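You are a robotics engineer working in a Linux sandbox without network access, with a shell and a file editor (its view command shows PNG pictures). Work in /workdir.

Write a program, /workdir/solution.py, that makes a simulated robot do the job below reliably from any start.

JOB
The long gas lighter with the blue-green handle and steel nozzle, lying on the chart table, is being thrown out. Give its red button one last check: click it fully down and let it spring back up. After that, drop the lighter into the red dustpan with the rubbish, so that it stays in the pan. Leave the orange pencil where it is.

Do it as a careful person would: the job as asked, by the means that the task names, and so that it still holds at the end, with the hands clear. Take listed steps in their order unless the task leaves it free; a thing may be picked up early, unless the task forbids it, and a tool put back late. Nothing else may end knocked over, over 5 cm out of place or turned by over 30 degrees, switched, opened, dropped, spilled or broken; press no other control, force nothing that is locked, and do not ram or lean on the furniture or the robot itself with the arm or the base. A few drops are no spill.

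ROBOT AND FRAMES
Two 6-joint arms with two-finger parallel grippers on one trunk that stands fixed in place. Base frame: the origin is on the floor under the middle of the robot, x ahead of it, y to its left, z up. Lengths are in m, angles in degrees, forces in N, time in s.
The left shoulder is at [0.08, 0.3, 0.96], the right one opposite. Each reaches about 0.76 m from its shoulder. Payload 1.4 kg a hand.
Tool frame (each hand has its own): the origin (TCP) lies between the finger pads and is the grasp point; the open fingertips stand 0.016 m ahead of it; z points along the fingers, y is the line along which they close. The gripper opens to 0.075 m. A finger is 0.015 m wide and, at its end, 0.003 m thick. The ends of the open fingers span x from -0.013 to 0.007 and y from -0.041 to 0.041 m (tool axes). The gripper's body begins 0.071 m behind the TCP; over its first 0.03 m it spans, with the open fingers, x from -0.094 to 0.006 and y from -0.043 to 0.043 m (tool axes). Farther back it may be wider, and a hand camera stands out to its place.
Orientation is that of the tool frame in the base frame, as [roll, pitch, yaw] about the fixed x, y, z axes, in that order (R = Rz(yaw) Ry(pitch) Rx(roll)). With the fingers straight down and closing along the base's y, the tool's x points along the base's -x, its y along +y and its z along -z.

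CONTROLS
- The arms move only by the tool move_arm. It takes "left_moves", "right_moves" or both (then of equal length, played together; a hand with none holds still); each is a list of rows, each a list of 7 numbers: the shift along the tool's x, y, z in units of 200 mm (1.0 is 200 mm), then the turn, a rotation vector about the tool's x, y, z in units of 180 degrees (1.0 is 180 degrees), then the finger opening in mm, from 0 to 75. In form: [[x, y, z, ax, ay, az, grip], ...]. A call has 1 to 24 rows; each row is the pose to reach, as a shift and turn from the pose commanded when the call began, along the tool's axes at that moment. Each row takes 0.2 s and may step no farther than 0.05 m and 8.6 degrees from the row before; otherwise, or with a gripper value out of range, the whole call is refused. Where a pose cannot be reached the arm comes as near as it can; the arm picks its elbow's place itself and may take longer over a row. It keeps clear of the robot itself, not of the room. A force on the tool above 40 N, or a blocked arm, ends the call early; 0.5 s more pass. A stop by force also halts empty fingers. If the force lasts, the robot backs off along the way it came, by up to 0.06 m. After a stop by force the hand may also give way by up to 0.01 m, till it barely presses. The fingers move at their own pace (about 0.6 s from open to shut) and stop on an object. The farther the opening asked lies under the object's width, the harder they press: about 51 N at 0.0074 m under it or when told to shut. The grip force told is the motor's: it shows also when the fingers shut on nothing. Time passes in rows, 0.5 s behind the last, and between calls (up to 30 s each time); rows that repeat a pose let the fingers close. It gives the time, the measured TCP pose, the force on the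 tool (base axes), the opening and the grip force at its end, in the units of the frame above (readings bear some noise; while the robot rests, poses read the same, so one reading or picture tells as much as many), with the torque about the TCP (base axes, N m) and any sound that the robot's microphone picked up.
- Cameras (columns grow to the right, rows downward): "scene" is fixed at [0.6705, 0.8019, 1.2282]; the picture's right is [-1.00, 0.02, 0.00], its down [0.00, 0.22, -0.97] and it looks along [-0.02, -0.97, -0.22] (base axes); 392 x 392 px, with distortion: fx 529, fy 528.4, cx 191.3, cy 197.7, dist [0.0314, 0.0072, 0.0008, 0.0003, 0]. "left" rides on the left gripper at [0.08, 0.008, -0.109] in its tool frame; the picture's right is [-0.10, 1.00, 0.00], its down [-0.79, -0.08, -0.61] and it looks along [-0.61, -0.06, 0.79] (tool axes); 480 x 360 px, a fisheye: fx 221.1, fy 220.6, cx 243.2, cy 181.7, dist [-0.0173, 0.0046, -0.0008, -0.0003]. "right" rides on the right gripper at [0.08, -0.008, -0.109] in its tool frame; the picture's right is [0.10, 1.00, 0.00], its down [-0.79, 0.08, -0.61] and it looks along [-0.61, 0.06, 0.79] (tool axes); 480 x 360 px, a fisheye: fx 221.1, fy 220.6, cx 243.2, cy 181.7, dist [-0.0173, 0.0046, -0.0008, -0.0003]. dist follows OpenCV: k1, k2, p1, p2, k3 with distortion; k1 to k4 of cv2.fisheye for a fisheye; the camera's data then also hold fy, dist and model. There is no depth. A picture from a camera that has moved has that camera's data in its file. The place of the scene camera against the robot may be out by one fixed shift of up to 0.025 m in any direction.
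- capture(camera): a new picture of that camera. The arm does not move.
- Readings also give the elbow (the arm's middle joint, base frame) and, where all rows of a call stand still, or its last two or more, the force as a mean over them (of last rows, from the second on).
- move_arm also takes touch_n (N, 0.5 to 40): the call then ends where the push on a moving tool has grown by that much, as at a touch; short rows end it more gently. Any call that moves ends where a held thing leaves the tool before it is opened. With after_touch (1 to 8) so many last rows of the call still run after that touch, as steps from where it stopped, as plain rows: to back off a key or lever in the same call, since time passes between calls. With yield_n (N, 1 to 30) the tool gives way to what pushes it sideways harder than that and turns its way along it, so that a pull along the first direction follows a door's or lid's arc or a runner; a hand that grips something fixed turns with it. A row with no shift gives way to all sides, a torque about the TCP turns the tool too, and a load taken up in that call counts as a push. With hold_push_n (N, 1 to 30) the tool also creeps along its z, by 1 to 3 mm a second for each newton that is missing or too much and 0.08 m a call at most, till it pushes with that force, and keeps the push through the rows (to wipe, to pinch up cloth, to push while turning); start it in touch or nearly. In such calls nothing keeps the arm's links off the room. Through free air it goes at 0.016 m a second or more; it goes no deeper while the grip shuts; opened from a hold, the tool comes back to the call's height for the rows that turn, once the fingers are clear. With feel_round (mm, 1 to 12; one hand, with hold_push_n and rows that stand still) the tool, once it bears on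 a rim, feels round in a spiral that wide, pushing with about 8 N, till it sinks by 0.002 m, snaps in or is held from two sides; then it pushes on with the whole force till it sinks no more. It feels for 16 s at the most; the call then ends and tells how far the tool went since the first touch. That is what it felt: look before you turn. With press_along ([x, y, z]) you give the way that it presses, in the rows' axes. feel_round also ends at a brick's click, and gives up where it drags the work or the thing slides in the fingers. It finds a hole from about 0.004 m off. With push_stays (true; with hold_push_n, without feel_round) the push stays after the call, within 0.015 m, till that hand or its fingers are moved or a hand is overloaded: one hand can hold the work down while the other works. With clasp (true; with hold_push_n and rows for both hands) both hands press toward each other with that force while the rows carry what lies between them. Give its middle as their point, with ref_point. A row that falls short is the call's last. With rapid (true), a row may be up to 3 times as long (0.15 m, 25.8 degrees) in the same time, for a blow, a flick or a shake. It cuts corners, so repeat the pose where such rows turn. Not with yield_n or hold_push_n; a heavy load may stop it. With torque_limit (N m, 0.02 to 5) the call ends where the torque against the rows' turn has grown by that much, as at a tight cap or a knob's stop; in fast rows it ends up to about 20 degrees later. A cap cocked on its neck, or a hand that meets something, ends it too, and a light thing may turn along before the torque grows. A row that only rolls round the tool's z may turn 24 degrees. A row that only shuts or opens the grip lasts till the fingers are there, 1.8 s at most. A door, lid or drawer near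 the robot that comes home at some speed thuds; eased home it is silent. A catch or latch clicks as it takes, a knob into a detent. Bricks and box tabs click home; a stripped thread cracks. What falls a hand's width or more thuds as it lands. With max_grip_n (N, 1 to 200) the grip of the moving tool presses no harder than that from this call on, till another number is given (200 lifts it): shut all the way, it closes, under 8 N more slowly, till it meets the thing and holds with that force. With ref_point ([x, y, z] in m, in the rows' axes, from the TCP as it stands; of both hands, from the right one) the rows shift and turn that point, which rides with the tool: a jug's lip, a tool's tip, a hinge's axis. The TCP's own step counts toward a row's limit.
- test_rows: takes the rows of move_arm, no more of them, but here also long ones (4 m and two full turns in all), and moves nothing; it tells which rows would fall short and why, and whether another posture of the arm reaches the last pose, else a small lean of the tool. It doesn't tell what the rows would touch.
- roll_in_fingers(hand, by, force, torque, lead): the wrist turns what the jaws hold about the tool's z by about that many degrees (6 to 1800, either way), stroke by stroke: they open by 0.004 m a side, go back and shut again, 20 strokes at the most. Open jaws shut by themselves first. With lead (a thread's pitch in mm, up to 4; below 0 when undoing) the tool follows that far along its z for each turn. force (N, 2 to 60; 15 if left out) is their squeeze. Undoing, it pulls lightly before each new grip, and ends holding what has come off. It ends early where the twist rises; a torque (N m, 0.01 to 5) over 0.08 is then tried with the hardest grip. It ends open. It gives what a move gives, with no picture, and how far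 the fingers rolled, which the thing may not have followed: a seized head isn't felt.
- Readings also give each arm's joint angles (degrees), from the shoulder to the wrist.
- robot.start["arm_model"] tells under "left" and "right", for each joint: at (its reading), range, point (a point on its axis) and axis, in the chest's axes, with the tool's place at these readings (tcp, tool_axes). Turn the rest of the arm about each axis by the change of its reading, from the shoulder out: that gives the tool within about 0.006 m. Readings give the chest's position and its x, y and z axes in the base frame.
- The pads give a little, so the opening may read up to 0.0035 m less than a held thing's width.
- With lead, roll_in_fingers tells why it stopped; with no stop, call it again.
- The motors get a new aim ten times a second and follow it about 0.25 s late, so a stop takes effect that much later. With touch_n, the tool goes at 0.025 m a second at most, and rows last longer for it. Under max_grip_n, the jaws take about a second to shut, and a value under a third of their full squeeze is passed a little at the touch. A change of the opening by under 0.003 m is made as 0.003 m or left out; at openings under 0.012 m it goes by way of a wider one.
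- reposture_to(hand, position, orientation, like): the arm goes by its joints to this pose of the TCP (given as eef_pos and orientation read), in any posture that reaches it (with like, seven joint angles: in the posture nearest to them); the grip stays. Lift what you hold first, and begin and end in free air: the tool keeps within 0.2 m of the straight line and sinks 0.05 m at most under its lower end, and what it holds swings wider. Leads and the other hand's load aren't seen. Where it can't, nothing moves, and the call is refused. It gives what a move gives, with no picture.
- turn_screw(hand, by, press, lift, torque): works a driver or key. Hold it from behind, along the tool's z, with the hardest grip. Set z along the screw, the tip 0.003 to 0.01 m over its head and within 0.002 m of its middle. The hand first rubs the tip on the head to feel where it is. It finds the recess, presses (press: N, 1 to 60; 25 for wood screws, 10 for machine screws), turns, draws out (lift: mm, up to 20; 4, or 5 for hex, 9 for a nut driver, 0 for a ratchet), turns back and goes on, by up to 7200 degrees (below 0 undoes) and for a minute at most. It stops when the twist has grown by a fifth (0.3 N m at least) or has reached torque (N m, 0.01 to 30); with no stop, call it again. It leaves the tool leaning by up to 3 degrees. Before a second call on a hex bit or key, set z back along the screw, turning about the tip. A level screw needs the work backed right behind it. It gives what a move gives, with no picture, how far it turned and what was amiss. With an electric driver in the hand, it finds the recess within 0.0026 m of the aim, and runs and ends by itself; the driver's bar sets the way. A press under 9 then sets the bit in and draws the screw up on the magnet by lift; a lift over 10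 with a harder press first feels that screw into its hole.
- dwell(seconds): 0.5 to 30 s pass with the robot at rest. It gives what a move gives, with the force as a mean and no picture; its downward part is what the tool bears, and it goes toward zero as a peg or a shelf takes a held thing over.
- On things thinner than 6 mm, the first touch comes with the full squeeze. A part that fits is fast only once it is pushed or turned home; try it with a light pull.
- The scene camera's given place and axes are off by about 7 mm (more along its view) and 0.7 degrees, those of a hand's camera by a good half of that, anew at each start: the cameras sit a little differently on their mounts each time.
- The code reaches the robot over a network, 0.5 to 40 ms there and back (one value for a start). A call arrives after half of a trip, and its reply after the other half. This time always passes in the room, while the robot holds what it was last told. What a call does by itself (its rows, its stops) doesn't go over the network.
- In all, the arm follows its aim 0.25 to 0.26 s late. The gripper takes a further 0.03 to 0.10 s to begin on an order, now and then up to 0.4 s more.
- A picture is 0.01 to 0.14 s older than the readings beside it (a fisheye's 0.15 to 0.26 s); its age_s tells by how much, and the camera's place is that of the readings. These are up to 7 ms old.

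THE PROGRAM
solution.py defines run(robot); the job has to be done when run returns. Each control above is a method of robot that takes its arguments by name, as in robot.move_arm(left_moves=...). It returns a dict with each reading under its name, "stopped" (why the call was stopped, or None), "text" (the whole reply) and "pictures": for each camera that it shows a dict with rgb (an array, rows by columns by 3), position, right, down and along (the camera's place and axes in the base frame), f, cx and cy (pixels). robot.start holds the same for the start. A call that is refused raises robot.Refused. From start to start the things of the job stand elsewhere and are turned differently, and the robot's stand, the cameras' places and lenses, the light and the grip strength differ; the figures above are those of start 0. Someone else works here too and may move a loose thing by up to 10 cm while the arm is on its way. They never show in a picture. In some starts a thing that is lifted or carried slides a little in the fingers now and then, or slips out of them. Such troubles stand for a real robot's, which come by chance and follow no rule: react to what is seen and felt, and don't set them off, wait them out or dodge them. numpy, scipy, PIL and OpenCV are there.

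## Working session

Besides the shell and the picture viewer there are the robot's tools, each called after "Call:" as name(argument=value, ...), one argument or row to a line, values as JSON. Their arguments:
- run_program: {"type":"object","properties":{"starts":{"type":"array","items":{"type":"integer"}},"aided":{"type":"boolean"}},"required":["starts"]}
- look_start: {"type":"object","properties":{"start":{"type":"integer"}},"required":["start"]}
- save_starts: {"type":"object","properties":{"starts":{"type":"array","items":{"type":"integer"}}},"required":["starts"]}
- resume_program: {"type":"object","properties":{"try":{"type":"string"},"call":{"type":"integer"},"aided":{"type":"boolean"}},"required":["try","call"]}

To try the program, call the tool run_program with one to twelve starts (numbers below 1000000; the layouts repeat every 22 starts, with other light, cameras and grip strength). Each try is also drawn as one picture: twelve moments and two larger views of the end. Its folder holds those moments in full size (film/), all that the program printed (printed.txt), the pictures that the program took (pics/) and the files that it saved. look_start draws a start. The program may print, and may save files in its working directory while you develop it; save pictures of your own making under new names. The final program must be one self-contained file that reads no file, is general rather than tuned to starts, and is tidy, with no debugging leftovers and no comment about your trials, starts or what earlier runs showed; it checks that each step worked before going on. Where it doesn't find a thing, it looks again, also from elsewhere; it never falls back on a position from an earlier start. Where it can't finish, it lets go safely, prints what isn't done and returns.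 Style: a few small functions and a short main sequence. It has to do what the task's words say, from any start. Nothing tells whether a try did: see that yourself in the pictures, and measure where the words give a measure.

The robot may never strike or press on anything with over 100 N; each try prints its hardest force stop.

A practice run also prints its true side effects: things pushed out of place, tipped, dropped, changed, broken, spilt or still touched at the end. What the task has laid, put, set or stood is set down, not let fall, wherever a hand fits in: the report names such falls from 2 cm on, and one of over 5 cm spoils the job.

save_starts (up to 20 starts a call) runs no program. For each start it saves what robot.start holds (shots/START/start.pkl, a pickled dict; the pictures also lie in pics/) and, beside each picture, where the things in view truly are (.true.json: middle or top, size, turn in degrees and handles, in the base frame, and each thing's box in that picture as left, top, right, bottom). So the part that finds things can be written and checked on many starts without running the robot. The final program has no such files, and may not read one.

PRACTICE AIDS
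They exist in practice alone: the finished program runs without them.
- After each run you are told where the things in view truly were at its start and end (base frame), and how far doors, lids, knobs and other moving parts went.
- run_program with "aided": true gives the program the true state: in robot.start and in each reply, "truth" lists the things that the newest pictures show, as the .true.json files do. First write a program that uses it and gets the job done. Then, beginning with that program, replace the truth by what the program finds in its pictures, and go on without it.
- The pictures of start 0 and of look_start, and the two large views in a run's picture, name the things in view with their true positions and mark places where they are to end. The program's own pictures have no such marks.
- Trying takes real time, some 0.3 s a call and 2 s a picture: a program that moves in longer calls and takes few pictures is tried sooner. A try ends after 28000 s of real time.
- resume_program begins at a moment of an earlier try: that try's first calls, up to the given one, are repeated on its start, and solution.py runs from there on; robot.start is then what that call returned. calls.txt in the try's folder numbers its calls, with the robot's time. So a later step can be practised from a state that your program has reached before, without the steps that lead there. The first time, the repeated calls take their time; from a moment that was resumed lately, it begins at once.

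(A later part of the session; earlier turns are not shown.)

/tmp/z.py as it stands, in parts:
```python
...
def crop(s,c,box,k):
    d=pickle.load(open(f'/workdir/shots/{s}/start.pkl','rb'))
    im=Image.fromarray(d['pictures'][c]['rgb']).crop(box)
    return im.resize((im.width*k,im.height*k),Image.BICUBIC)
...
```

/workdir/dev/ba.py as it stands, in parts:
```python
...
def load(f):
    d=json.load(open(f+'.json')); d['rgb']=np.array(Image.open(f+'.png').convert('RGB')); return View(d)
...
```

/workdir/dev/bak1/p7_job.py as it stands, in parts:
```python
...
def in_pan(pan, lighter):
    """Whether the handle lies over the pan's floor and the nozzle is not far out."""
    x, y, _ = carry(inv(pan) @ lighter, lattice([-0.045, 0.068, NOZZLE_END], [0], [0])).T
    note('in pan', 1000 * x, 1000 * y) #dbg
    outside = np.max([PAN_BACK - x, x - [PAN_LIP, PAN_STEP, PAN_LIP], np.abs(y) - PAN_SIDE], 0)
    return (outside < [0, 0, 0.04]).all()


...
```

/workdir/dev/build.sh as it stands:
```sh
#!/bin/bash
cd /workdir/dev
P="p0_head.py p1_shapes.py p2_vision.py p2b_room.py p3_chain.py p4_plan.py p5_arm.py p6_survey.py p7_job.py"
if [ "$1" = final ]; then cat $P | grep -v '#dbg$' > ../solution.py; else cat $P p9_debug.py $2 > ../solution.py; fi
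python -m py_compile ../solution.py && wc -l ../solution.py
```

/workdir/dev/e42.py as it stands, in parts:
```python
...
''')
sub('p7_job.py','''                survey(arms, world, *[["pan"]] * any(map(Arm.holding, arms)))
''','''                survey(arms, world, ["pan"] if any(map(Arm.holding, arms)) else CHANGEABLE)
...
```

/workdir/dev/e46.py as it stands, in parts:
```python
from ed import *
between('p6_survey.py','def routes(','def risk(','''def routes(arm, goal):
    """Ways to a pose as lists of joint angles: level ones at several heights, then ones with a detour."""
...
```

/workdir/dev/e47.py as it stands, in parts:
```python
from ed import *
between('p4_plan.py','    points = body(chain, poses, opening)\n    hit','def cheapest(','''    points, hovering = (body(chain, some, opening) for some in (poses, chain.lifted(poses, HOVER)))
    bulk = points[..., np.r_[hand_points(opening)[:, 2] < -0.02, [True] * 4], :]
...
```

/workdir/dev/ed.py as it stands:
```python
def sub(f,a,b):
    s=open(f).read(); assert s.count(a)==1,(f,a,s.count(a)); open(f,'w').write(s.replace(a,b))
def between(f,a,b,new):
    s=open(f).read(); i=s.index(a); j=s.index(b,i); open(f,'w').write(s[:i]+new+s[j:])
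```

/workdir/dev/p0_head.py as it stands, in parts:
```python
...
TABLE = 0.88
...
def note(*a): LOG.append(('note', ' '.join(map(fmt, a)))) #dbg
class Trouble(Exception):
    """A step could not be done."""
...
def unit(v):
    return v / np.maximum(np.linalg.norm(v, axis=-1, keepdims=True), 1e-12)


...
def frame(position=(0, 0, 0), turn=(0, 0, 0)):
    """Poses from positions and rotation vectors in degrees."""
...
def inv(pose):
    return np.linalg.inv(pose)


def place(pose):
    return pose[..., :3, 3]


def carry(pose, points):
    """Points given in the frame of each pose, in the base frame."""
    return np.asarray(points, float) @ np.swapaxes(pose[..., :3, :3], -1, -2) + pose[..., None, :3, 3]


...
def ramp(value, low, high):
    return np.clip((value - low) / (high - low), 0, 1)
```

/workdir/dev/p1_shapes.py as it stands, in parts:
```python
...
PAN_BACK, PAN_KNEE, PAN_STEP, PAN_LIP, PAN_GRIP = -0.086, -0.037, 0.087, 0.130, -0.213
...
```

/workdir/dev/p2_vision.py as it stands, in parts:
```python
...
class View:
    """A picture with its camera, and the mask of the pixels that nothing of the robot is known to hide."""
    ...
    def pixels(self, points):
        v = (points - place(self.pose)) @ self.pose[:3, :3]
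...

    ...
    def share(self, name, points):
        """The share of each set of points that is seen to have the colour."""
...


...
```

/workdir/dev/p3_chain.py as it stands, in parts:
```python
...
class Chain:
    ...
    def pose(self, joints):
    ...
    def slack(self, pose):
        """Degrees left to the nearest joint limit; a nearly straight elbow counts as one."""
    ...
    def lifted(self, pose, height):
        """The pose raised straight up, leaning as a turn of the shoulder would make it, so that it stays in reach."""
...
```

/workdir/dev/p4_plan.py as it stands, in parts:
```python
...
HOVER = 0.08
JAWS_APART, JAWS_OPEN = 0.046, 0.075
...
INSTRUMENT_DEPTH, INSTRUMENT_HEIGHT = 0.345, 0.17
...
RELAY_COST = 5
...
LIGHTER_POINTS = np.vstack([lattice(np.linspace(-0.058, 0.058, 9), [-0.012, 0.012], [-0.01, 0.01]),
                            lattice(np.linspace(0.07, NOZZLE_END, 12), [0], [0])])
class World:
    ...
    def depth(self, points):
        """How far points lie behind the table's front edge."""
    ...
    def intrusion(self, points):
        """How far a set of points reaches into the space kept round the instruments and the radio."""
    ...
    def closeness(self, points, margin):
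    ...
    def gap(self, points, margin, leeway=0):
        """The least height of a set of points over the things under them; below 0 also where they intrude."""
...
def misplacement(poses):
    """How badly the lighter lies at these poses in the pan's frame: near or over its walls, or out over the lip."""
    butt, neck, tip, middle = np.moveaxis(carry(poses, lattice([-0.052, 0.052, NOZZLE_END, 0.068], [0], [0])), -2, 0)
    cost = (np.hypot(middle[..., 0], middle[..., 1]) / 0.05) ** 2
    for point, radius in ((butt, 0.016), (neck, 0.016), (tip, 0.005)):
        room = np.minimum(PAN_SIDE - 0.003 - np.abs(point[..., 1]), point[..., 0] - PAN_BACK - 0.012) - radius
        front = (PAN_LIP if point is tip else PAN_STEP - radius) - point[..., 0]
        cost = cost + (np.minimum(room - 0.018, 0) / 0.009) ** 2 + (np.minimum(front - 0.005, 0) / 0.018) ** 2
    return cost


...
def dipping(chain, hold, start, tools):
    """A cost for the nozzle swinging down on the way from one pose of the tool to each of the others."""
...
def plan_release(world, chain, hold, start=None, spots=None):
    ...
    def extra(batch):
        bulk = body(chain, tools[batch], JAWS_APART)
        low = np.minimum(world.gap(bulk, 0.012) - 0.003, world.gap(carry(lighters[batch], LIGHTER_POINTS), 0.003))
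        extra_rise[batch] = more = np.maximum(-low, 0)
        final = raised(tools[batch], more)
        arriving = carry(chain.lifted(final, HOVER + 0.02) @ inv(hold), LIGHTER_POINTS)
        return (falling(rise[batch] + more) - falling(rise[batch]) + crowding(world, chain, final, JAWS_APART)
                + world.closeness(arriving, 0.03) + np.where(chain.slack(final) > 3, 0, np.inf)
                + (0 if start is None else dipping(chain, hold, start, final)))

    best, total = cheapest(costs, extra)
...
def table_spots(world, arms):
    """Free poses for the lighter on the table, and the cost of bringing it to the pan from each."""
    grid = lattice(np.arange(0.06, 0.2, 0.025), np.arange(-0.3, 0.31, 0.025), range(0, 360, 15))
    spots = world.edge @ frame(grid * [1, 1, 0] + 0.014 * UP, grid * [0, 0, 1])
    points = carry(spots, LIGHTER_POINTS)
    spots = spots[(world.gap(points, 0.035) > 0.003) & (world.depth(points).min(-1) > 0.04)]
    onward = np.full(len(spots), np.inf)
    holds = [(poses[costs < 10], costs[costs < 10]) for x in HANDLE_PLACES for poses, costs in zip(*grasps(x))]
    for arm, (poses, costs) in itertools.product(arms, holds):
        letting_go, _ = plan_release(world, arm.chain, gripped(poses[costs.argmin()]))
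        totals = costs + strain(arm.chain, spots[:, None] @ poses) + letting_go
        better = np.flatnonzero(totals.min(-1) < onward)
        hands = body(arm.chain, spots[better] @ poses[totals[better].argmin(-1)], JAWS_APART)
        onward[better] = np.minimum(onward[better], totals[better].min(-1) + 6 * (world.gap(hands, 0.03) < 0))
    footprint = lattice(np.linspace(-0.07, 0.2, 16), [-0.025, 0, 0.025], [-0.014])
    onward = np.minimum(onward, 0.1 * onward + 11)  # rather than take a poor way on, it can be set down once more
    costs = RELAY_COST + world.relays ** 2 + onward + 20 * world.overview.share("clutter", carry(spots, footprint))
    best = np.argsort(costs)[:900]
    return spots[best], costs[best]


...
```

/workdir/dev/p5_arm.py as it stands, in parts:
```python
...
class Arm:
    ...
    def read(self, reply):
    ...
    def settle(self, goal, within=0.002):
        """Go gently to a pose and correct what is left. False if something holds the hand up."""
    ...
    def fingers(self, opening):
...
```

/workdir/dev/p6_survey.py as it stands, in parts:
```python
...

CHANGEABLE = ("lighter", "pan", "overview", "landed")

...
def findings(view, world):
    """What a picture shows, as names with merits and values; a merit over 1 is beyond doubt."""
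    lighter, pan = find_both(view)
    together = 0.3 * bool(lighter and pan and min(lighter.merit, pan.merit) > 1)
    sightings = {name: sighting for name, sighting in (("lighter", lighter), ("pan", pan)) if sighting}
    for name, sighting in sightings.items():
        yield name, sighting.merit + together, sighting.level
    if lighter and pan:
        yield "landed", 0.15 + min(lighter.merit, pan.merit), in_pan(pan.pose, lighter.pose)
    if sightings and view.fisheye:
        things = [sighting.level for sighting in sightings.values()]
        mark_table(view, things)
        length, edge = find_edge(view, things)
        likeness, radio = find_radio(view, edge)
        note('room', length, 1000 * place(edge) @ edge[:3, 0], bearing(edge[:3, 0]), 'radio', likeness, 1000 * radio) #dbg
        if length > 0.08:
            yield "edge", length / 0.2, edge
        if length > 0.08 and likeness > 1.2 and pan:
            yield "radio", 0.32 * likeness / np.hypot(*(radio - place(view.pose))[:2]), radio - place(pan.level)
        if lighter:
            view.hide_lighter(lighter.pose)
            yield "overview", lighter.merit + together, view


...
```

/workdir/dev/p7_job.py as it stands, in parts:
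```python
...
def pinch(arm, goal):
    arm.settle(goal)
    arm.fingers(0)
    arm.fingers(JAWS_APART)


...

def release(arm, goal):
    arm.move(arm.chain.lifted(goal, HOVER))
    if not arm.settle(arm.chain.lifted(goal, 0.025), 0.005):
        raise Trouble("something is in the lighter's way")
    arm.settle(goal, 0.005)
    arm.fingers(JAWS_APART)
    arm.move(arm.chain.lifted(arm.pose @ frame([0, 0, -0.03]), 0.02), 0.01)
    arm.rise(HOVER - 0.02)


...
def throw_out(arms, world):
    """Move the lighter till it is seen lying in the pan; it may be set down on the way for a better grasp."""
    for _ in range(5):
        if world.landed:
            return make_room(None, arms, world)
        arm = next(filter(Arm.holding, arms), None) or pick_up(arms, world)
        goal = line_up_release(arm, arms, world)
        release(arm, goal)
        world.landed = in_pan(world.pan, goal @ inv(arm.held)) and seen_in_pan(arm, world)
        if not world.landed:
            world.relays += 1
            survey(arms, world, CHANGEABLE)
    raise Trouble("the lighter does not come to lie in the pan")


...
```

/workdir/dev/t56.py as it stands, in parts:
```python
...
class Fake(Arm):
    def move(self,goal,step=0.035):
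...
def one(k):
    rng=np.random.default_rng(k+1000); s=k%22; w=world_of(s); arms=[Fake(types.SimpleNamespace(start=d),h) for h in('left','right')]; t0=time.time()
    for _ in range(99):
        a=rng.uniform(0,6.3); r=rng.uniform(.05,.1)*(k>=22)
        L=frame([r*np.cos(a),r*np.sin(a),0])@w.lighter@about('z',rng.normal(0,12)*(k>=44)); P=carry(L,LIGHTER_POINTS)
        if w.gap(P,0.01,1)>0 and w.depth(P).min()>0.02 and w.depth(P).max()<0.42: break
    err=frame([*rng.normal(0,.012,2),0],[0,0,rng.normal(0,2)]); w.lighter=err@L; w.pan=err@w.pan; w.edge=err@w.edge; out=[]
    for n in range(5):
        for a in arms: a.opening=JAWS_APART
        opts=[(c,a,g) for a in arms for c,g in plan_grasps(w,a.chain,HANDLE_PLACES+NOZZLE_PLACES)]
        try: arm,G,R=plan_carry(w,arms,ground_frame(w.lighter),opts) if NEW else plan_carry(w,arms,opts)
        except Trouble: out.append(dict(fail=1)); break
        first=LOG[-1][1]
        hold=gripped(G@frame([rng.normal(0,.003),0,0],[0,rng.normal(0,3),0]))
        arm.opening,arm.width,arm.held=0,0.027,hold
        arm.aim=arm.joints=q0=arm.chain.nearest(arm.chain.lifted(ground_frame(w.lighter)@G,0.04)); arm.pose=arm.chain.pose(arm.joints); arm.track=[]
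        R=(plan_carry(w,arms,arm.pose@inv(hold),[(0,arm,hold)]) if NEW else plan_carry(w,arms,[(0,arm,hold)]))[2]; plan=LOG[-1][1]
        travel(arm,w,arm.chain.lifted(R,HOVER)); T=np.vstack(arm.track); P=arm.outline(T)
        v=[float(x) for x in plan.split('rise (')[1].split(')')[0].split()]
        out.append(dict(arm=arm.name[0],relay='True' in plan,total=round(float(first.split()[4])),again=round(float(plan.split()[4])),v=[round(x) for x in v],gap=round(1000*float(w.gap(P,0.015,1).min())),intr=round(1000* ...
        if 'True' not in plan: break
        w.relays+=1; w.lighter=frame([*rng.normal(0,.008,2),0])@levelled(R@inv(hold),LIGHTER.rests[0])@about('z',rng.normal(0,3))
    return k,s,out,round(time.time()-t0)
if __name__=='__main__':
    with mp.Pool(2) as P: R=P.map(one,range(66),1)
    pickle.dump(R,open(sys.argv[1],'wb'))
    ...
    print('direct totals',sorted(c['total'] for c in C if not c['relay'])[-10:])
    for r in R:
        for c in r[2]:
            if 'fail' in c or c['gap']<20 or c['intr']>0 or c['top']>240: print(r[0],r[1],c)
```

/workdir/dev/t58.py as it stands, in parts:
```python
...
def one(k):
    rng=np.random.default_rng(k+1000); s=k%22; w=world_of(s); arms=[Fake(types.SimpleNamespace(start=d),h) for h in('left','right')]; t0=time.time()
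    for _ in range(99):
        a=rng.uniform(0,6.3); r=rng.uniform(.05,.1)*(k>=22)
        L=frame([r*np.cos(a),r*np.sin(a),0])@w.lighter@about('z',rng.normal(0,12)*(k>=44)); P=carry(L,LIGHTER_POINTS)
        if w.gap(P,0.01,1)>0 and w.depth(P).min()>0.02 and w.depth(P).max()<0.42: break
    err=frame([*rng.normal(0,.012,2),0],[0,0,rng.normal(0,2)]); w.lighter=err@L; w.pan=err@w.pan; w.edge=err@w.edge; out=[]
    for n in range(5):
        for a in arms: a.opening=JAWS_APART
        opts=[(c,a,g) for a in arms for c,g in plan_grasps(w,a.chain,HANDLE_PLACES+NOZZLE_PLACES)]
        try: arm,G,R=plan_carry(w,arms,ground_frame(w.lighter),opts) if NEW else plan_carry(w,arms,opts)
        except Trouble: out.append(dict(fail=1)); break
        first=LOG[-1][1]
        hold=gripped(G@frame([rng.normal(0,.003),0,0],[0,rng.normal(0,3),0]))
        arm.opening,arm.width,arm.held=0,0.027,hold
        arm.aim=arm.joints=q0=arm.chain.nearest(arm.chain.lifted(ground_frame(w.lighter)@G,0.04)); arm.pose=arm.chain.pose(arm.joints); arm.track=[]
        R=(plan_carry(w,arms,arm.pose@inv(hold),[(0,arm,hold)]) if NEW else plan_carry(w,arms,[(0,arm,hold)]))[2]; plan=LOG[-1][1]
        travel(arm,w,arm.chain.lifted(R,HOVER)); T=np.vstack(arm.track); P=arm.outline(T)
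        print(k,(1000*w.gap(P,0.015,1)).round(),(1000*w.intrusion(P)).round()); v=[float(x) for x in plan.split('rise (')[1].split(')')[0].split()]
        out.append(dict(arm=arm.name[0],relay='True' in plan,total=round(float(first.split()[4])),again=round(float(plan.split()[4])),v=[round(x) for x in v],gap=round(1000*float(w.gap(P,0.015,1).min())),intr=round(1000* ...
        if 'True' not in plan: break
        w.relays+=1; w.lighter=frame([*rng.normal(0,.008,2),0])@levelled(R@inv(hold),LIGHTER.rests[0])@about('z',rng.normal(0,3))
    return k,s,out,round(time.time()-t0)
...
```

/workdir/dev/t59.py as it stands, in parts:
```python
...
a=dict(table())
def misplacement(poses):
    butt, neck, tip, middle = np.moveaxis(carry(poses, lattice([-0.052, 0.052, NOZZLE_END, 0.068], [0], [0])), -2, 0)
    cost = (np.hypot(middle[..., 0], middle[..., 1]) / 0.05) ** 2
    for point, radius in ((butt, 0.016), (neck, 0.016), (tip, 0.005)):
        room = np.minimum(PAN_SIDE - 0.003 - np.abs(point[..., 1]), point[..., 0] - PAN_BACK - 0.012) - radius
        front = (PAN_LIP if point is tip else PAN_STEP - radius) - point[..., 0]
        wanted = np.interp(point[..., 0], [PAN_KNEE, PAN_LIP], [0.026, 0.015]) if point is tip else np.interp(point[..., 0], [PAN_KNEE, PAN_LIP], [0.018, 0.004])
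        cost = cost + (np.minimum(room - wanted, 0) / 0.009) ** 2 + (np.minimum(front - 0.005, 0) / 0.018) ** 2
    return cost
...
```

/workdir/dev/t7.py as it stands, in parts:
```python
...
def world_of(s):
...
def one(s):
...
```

```bash
cd /workdir/dev; python - <<'E'
from ed import *
sub('p6_survey.py','CHANGEABLE = ("lighter", "pan", "overview", "landed")','LOOKED_UP_ANEW = ("lighter", "pan", "edge", "overview", "landed")')
s=open('p7_job.py').read().replace('CHANGEABLE','LOOKED_UP_ANEW'); open('p7_job.py','w').write(s)
sub('p6_survey.py','''            yield "edge", length / 0.2, edge
''','''            yield "edge", min(length / 0.2, 1.5) + (pan.merit + together if pan and length > 0.3 else 0), edge
''')
sub('p4_plan.py','''        cost = cost + (np.minimum(room - 0.018, 0) / 0.009) ** 2 + (np.minimum(front - 0.005, 0) / 0.018) ** 2
''','''        wanted = np.interp(point[..., 0], [PAN_KNEE, PAN_LIP], [0.024, 0.018] if point is tip else [0.018, 0.01])
        cost = cost + (np.minimum(room - wanted, 0) / 0.009) ** 2 + (np.minimum(front - 0.005, 0) / 0.018) ** 2
''')
sub('p4_plan.py','''    spots = spots[(world.gap(points, 0.035) > 0.003) & (world.depth(points).min(-1) > 0.04)]
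''','''    spots = spots[(world.gap(points, 0.022) > 0.003) & (world.depth(points).min(-1) > 0.04)]
''')
sub('p4_plan.py','''    costs = RELAY_COST + world.relays ** 2 + onward + 20 * world.overview.share("clutter", carry(spots, footprint))
''','''    costs = (RELAY_COST + world.relays ** 2 + onward + 20 * world.overview.share("clutter", carry(spots, footprint))
             + 3 * (world.gap(carry(spots, LIGHTER_POINTS), 0.035) < 0.003))
''')
between('p7_job.py','def release(','    arm.fingers(JAWS_APART)\n    arm.move(arm.chain.lifted(arm.pose @','''def lower(arm, goal):
    """Come down on a pose. False if the hand is held up on the way."""
    arm.move(arm.chain.lifted(goal, HOVER))
    return arm.settle(arm.chain.lifted(goal, 0.025), 0.005) and arm.settle(goal, 0.005)


def release(arm, goal, pan):
    """Lower the lighter and let go of it. If an end catches on the pan's rim, draw it towards the lip first."""
    lighter = goal @ inv(arm.held)
    if not lower(arm, goal) and in_pan(pan, lighter):
        note('CAUGHT') #dbg
        lengthwise = unit(lighter[:3, 0] * [1, 1, 0])
        lower(arm, frame(0.015 * np.sign(lengthwise @ pan[:3, 0]) * lengthwise) @ goal)
    if place(arm.pose - goal)[2] > 0.034:
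        raise Trouble("something is in the lighter's way")
''')
sub('p7_job.py','        release(arm, goal)\n','        release(arm, goal, world.pan)\n')
s=open('t59.py').read(); open('t59.py','w').write(s[:s.index('def misplacement')]+'for y in a: print(y,a[y])\n')
s=open('t56.py').read()
s=s.replace('s=k%22;','s=eval(sys.argv[2]);').replace('w.edge=err@w.edge;','w.edge=err@w.edge@frame([rng.normal(.005,.008),0,0],[0,0,rng.normal(0,1)]);').replace('range(66)','range(int(sys.argv[3]))').replace('(k>=22)','(k%3>0)').replace('(k>=44)','(k%3>1)')
s+='''    for r in R:
        if len(r[2])>2 or r[2][-1].get('again',99)>9: print(r[0],r[1],[(c['arm'],c['total'],c['again'],c['v']) for c in r[2] if 'v' in c])
    print('relays',[len(r[2])-1 for r in R])
'''
open('t56.py','w').write(s)
E
python t59.py | sed -n '5,7p;13,16p'; time python t56.py /tmp/t56_c.pkl '[8,8,5,8,16,8,9][k%7]' 21
```

```text
42  2.0 butt [-55. -86.] tip [134.  85.]
48  0.8 butt [-46. -95.] tip [125.  94.]
54  2.5 butt [ -55. -104.] tip [ 95. 103.]
120  7.0 butt [  74. -111.] tip [-53. 110.]
126  4.2 butt [  95. -104.] tip [-55. 103.]
132  7.6 butt [116. -95.] tip [-55.  94.]
138 13.7 butt [125. -86.] tip [-64.  85.]
carries 39 fails 0 time 666
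gap [27, 29, 30, 30, 30, 31, 31, 31, 32, 32, 34, 34, 34, 34] median 35.0
intr [28, 26, 18, 15, 11, -2, -3, -9, -12, -12, -13, -14, -18, -24] median -43.0
top [196, 185, 182, 176, 172, 172, 172, 160, 158, 150, 147, 139, 133, 133] median 127.0
rows [38, 37, 37, 37, 36, 35, 32, 28, 27, 26, 26, 24, 24, 23] median 21.0
direct totals [8, 8, 9, 9, 9, 10, 12, 12, 13, 23]
1 8 {'arm': 'r', 'relay': False, 'total': 7, 'again': 7, 'v': [1, -30, 0, 28], 'gap': 35, 'intr': 11, 'top': 172, 'roll': (-79, -1), 'rows': 19, 'x': 3}
3 8 {'arm': 'r', 'relay': False, 'total': 6, 'again': 6, 'v': [2, -10, 10, 12], 'gap': 37, 'intr': 28, 'top': 133, 'roll': (-88, 9), 'rows': 19, 'x': 1}
5 8 {'arm': 'r', 'relay': False, 'total': 6, 'again': 5, 'v': [1, -10, 0, 10], 'gap': 32, 'intr': 26, 'top': 132, 'roll': (-84, 0), 'rows': 26, 'x': 1}
14 8 {'arm': 'r', 'relay': False, 'total': 9, 'again': 9, 'v': [1, -30, 0, 28], 'gap': 38, 'intr': 18, 'top': 172, 'roll': (-80, -1), 'rows': 21, 'x': 2}
17 8 {'arm': 'r', 'relay': False, 'total': 8, 'again': 8, 'v': [1, -30, 0, 28], 'gap': 41, 'intr': 15, 'top': 172, 'roll': (-79, 0), 'rows': 21, 'x': 2}
2 5 [('l', 12, 10, [7, 0, 40, 15])]
7 8 [('l', 20, 16, [16, 0, -30, 5]), ('r', 8, 14, [8, 10, 50, 26])]
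9 5 [('l', 12, 10, [7, 0, 40, 16])]
15 8 [('l', 17, 16, [16, 0, 0, 0]), ('l', 17, 17, [14, -10, 50, 15]), ('r', 5, 4, [2, -10, 50, 15])]
19 8 [('l', 28, 19, [19, 0, -10, 7]), ('l', 20, 20, [20, 0, -10, 3]), ('l', 23, 20, [2, -30, -40, 37])]
relays [1, 1, 0, 1, 1, 1, 0, 1, 1, 0, 1, 1, 1, 0, 1, 2, 1, 1, 1, 2, 0]
real	6m10.824s
user	10m57.308s
sys	0m5.446s
```

```bash
cd /workdir/dev; sed -e 's/^if __name__.*/if 0:/' -e "s/        v=\[float/        J=np.minimum(w.depth(P)-.345,P[...,2]-TABLE-.17).argmax(-1); Q=P[np.arange(len(P)),J]; ('True' in plan) or print(k,LOG[-1][1],'lighter',place(w.lighter).round(2),bearing(w.lighter[:3,0]).round(),'->',bearing((R@inv(hold))[:3,0]).round(),'\\\\n',[(round(1000*a),round(1000*b),int(P.shape[1]-j)) for a,b,j in zip(w.depth(Q),Q[:,2]-TABLE,J)]); v=[float/" t56.py > t58.py; echo "with mp.Pool(2) as P_: P_.map(one,(3,14))" >> t58.py; python t58.py x '[8,8,5,8,16,8,9][k%7]' 21; grep -n "0.345\|INSTRUMENT" p*.py | head
```

```text
3 travel right 21 21.38 [14.  48.6 35.3 40.6  4.6  9.1] lighter [ 0.51 -0.22  0.89] 90.0 -> 10.0 
 [(151, 199, 52), (143, 235, 52), (132, 270, 52), (132, 270, 52), (142, 274, 52), (151, 279, 52), (159, 283, 52), (188, 102, 1), (220, 105, 1), (251, 111, 1), (280, 119, 1), (308, 129, 1), (333, 141, 1), (356, 154, 1), (376, 168, 1), (394, 183, 1), (408, 198, 1), (408, 198, 1), (410, 164, 1)]
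14 travel right 21 13.45 [17.4 43.5 48.  21.   1.4 -0.8] lighter [ 0.54 -0.18  0.89] 90.0 -> 19.0 
 [(151, 212, 52), (144, 248, 52), (134, 282, 52), (122, 316, 52), (122, 316, 52), (129, 320, 52), (134, 325, 52), (163, 152, 1), (190, 165, 1), (213, 182, 1), (213, 182, 1), (242, 197, 1), (269, 213, 1), (292, 230, 1), (313, 247, 1), (330, 265, 1), (344, 283, 1), (355, 301, 1), (355, 301, 1), (360, 270, 1), (363, 239, 1)]
p4_plan.py:7:INSTRUMENT_DEPTH, INSTRUMENT_HEIGHT = 0.345, 0.17
p4_plan.py:76:            depths = np.minimum(self.depth(points) - INSTRUMENT_DEPTH, height - INSTRUMENT_HEIGHT)
```

View /workdir/runs/031_start404/film.png

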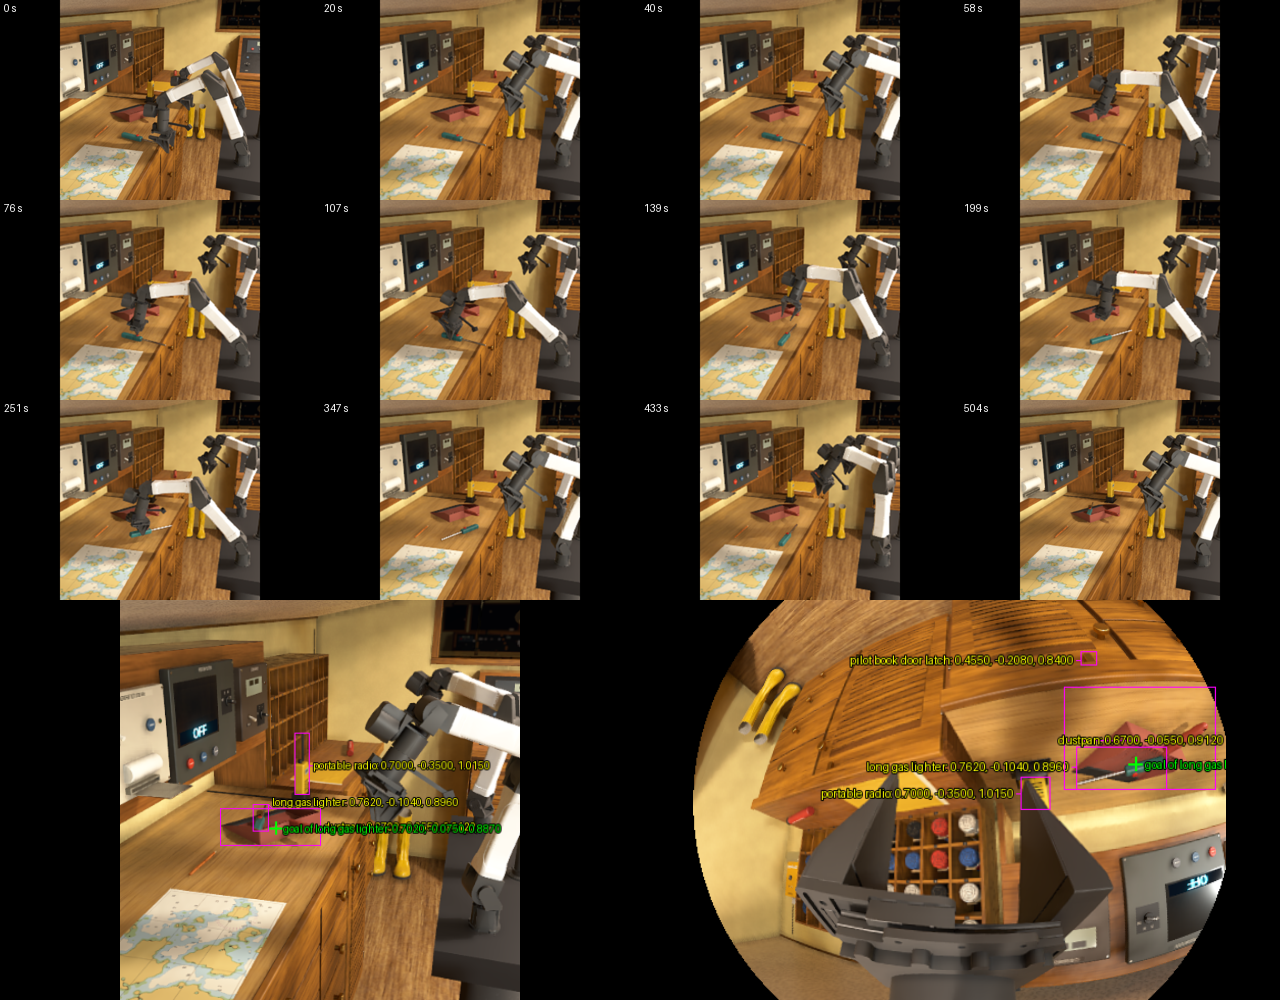

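```bash
cd /workdir/dev; cat > t61.py <<'E'
exec(open('t7.py').read().split("def one(s)")[0])
import json
ims=[]
for run,n in(('031_start404','000_scene'),('031_start404','004_left')):
    f=f'/workdir/runs/{run}/pics/{n}'; j=json.load(open(f+'.json')); j['rgb']=np.array(Image.open(f+'.png').convert('RGB')); v=View(j); w=world_of(8)
    im=Image.fromarray(j['rgb']).resize((j['rgb'].shape[1]*3,j['rgb'].shape[0]*3),Image.BICUBIC); D=ImageDraw.Draw(im)
    for h,c in((.17,'red'),(.2,'yellow'),(.23,'cyan'),(.27,'lime')):
        P=np.array([[0.458+.385,y,TABLE+h] for y in np.arange(-.4,.6,.02)])
        for u in v.pixels(P)*3+1: D.ellipse((u[0]-1.5,u[1]-1.5,u[0]+1.5,u[1]+1.5),fill=c)
    ims.append(im.crop((0,150,700,800)) if 'scene' in n else im.crop((400,430,1100,1080)))
out=Image.new('RGB',(1400,650)); out.paste(ims[0],(0,0)); out.paste(ims[1],(700,0)); out.save('/tmp/a.png')
E
python t61.py
```

```text
(no output)
```

View /tmp/a.png

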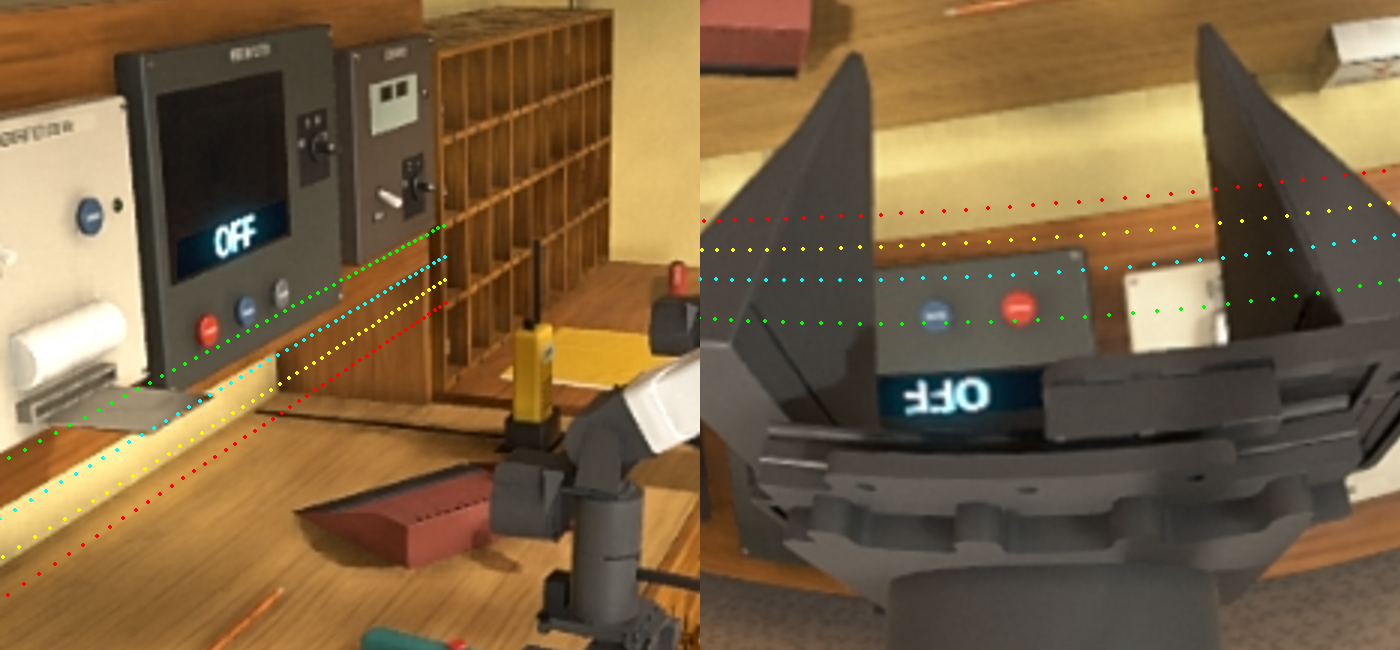

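```bash
cd /workdir/dev; python - <<'E'
from ed import *
sub('p4_plan.py','INSTRUMENT_DEPTH, INSTRUMENT_HEIGHT = 0.345, 0.17','INSTRUMENT_DEPTH, INSTRUMENT_HEIGHT = 0.345, 0.19')
sub('p4_plan.py','''                + world.closeness(arriving, 0.03) + np.where(chain.slack(final) > 3, 0, np.inf)
                + (0 if start is None else dipping(chain, hold, start, final)))
''','''                + world.closeness(arriving, 0.03) + 8 * ramp(world.intrusion(arriving), 0, 0.02)
                + (0 if start is None else dipping(chain, hold, start, final))
                + np.where(chain.slack(final) > 3, 0, np.inf))
''')
E
(time python t56.py /tmp/t56_d.pkl '[8,8,5,8,16,8,9][k%7] if k<21 else k%22' 65) > /tmp/t56_d.txt 2>&1 &
sleep 575; cat /tmp/t56_d.txt
```

```text
carries 94 fails 0 time 1045
gap [-9, 7, 16, 18, 21, 21, 22, 25, 27, 28, 28, 30, 30, 30] median 36.5
intr [8, 8, 8, 7, 6, 6, 6, 5, -2, -2, -3, -5, -7, -11] median -48.0
top [196, 185, 182, 177, 172, 160, 159, 158, 158, 155, 154, 151, 150, 148] median 128.0
rows [40, 39, 37, 36, 36, 35, 31, 31, 31, 30, 30, 29, 29, 28] median 19.0
direct totals [10, 10, 11, 11, 11, 11, 11, 16, 23, 29]
1 8 {'arm': 'r', 'relay': False, 'total': 7, 'again': 3, 'v': [1, -10, 0, 10], 'gap': 33, 'intr': 5, 'top': 131, 'roll': (-85, -1), 'rows': 26, 'x': 1}
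3 8 {'arm': 'r', 'relay': False, 'total': 5, 'again': 4, 'v': [2, -10, 10, 12], 'gap': 37, 'intr': 8, 'top': 133, 'roll': (-88, 9), 'rows': 19, 'x': 1}
5 8 {'arm': 'r', 'relay': False, 'total': 4, 'again': 3, 'v': [1, -10, 0, 10], 'gap': 32, 'intr': 6, 'top': 132, 'roll': (-84, 0), 'rows': 26, 'x': 1}
8 8 {'arm': 'r', 'relay': False, 'total': 5, 'again': 6, 'v': [2, -10, 10, 12], 'gap': 35, 'intr': 8, 'top': 136, 'roll': (-82, 7), 'rows': 27, 'x': 1}
12 8 {'arm': 'r', 'relay': False, 'total': 5, 'again': 3, 'v': [1, -10, 0, 10], 'gap': 40, 'intr': 6, 'top': 131, 'roll': (-79, -1), 'rows': 24, 'x': 1}
15 8 {'arm': 'r', 'relay': False, 'total': 5, 'again': 3, 'v': [1, -10, 0, 10], 'gap': 34, 'intr': 7, 'top': 136, 'roll': (-86, 0), 'rows': 25, 'x': 1}
24 2 {'arm': 'r', 'relay': False, 'total': 7, 'again': 4, 'v': [1, -10, -20, 13], 'gap': 35, 'intr': 8, 'top': 134, 'roll': (-53, -22), 'rows': 14, 'x': 1}
25 3 {'arm': 'r', 'relay': False, 'total': 6, 'again': 2, 'v': [1, 0, 30, 6], 'gap': -9, 'intr': -28, 'top': 126, 'roll': (70, 59), 'rows': 17, 'x': 2}
51 7 {'arm': 'r', 'relay': False, 'total': 5, 'again': 5, 'v': [4, 0, 20, 7], 'gap': 18, 'intr': -52, 'top': 142, 'roll': (-30, -108), 'rows': 17, 'x': 6}
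52 8 {'arm': 'r', 'relay': False, 'total': 5, 'again': 3, 'v': [1, -10, 0, 10], 'gap': 38, 'intr': 6, 'top': 131, 'roll': (-84, -1), 'rows': 26, 'x': 1}
62 18 {'arm': 'r', 'relay': False, 'total': 8, 'again': 3, 'v': [2, 0, 30, 9], 'gap': 7, 'intr': -16, 'top': 126, 'roll': (-56, -46), 'rows': 15, 'x': 39}
63 19 {'arm': 'r', 'relay': False, 'total': 2, 'again': 1, 'v': [1, 0, 0, 0], 'gap': 16, 'intr': -50, 'top': 128, 'roll': (-46, -28), 'rows': 16, 'x': 8}
2 5 [('l', 11, 10, [4, 0, 50, 17])]
14 8 [('l', 22, 18, [18, 0, -10, 3]), ('l', 18, 17, [16, 0, 40, 11]), ('r', 10, 7, [2, -10, 70, 28])]
16 5 [('l', 16, 11, [6, -10, 50, 20])]
17 8 [('l', 21, 18, [18, 0, -10, 2]), ('l', 18, 17, [15, -10, 30, 15]), ('r', 8, 8, [3, -20, 70, 24])]
19 8 [('l', 28, 19, [19, 0, -10, 7]), ('l', 20, 20, [20, 0, -10, 3]), ('l', 23, 20, [2, -30, -40, 37])]
27 5 [('l', 11, 10, [7, 0, 40, 17])]
30 8 [('l', 20, 19, [19, 0, -10, 2]), ('l', 20, 18, [17, -10, 40, 15]), ('r', 8, 7, [3, -10, 60, 19])]
relays [1, 1, 0, 1, 1, 1, 0, 1, 1, 0, 1, 1, 1, 0, 2, 1, 0, 2, 1, 2, 0, 0, 0, 0, 0, 0, 1, 0, 1, 0, 2, 0, 0, 1, 0, 1, 0, 0, 1, 0, 0, 0, 0, 0, 0, 0, 0, 0, 1, 0, 0, 0, 1, 0, 0, 1, 0, 0, 0, 0, 1, 0, 0, 0, 0]

real	8m44.112s
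user	17m12.388s
sys	0m5.896s
```

```bash
cd /workdir/dev; mkdir -p bak7; cp p*.py bak7/; ./build.sh final; cp ../solution.py final_v5.py; awk 'length>120' ../solution.py; ./build.sh
```

```text
1283 ../solution.py
1336 ../solution.py
```

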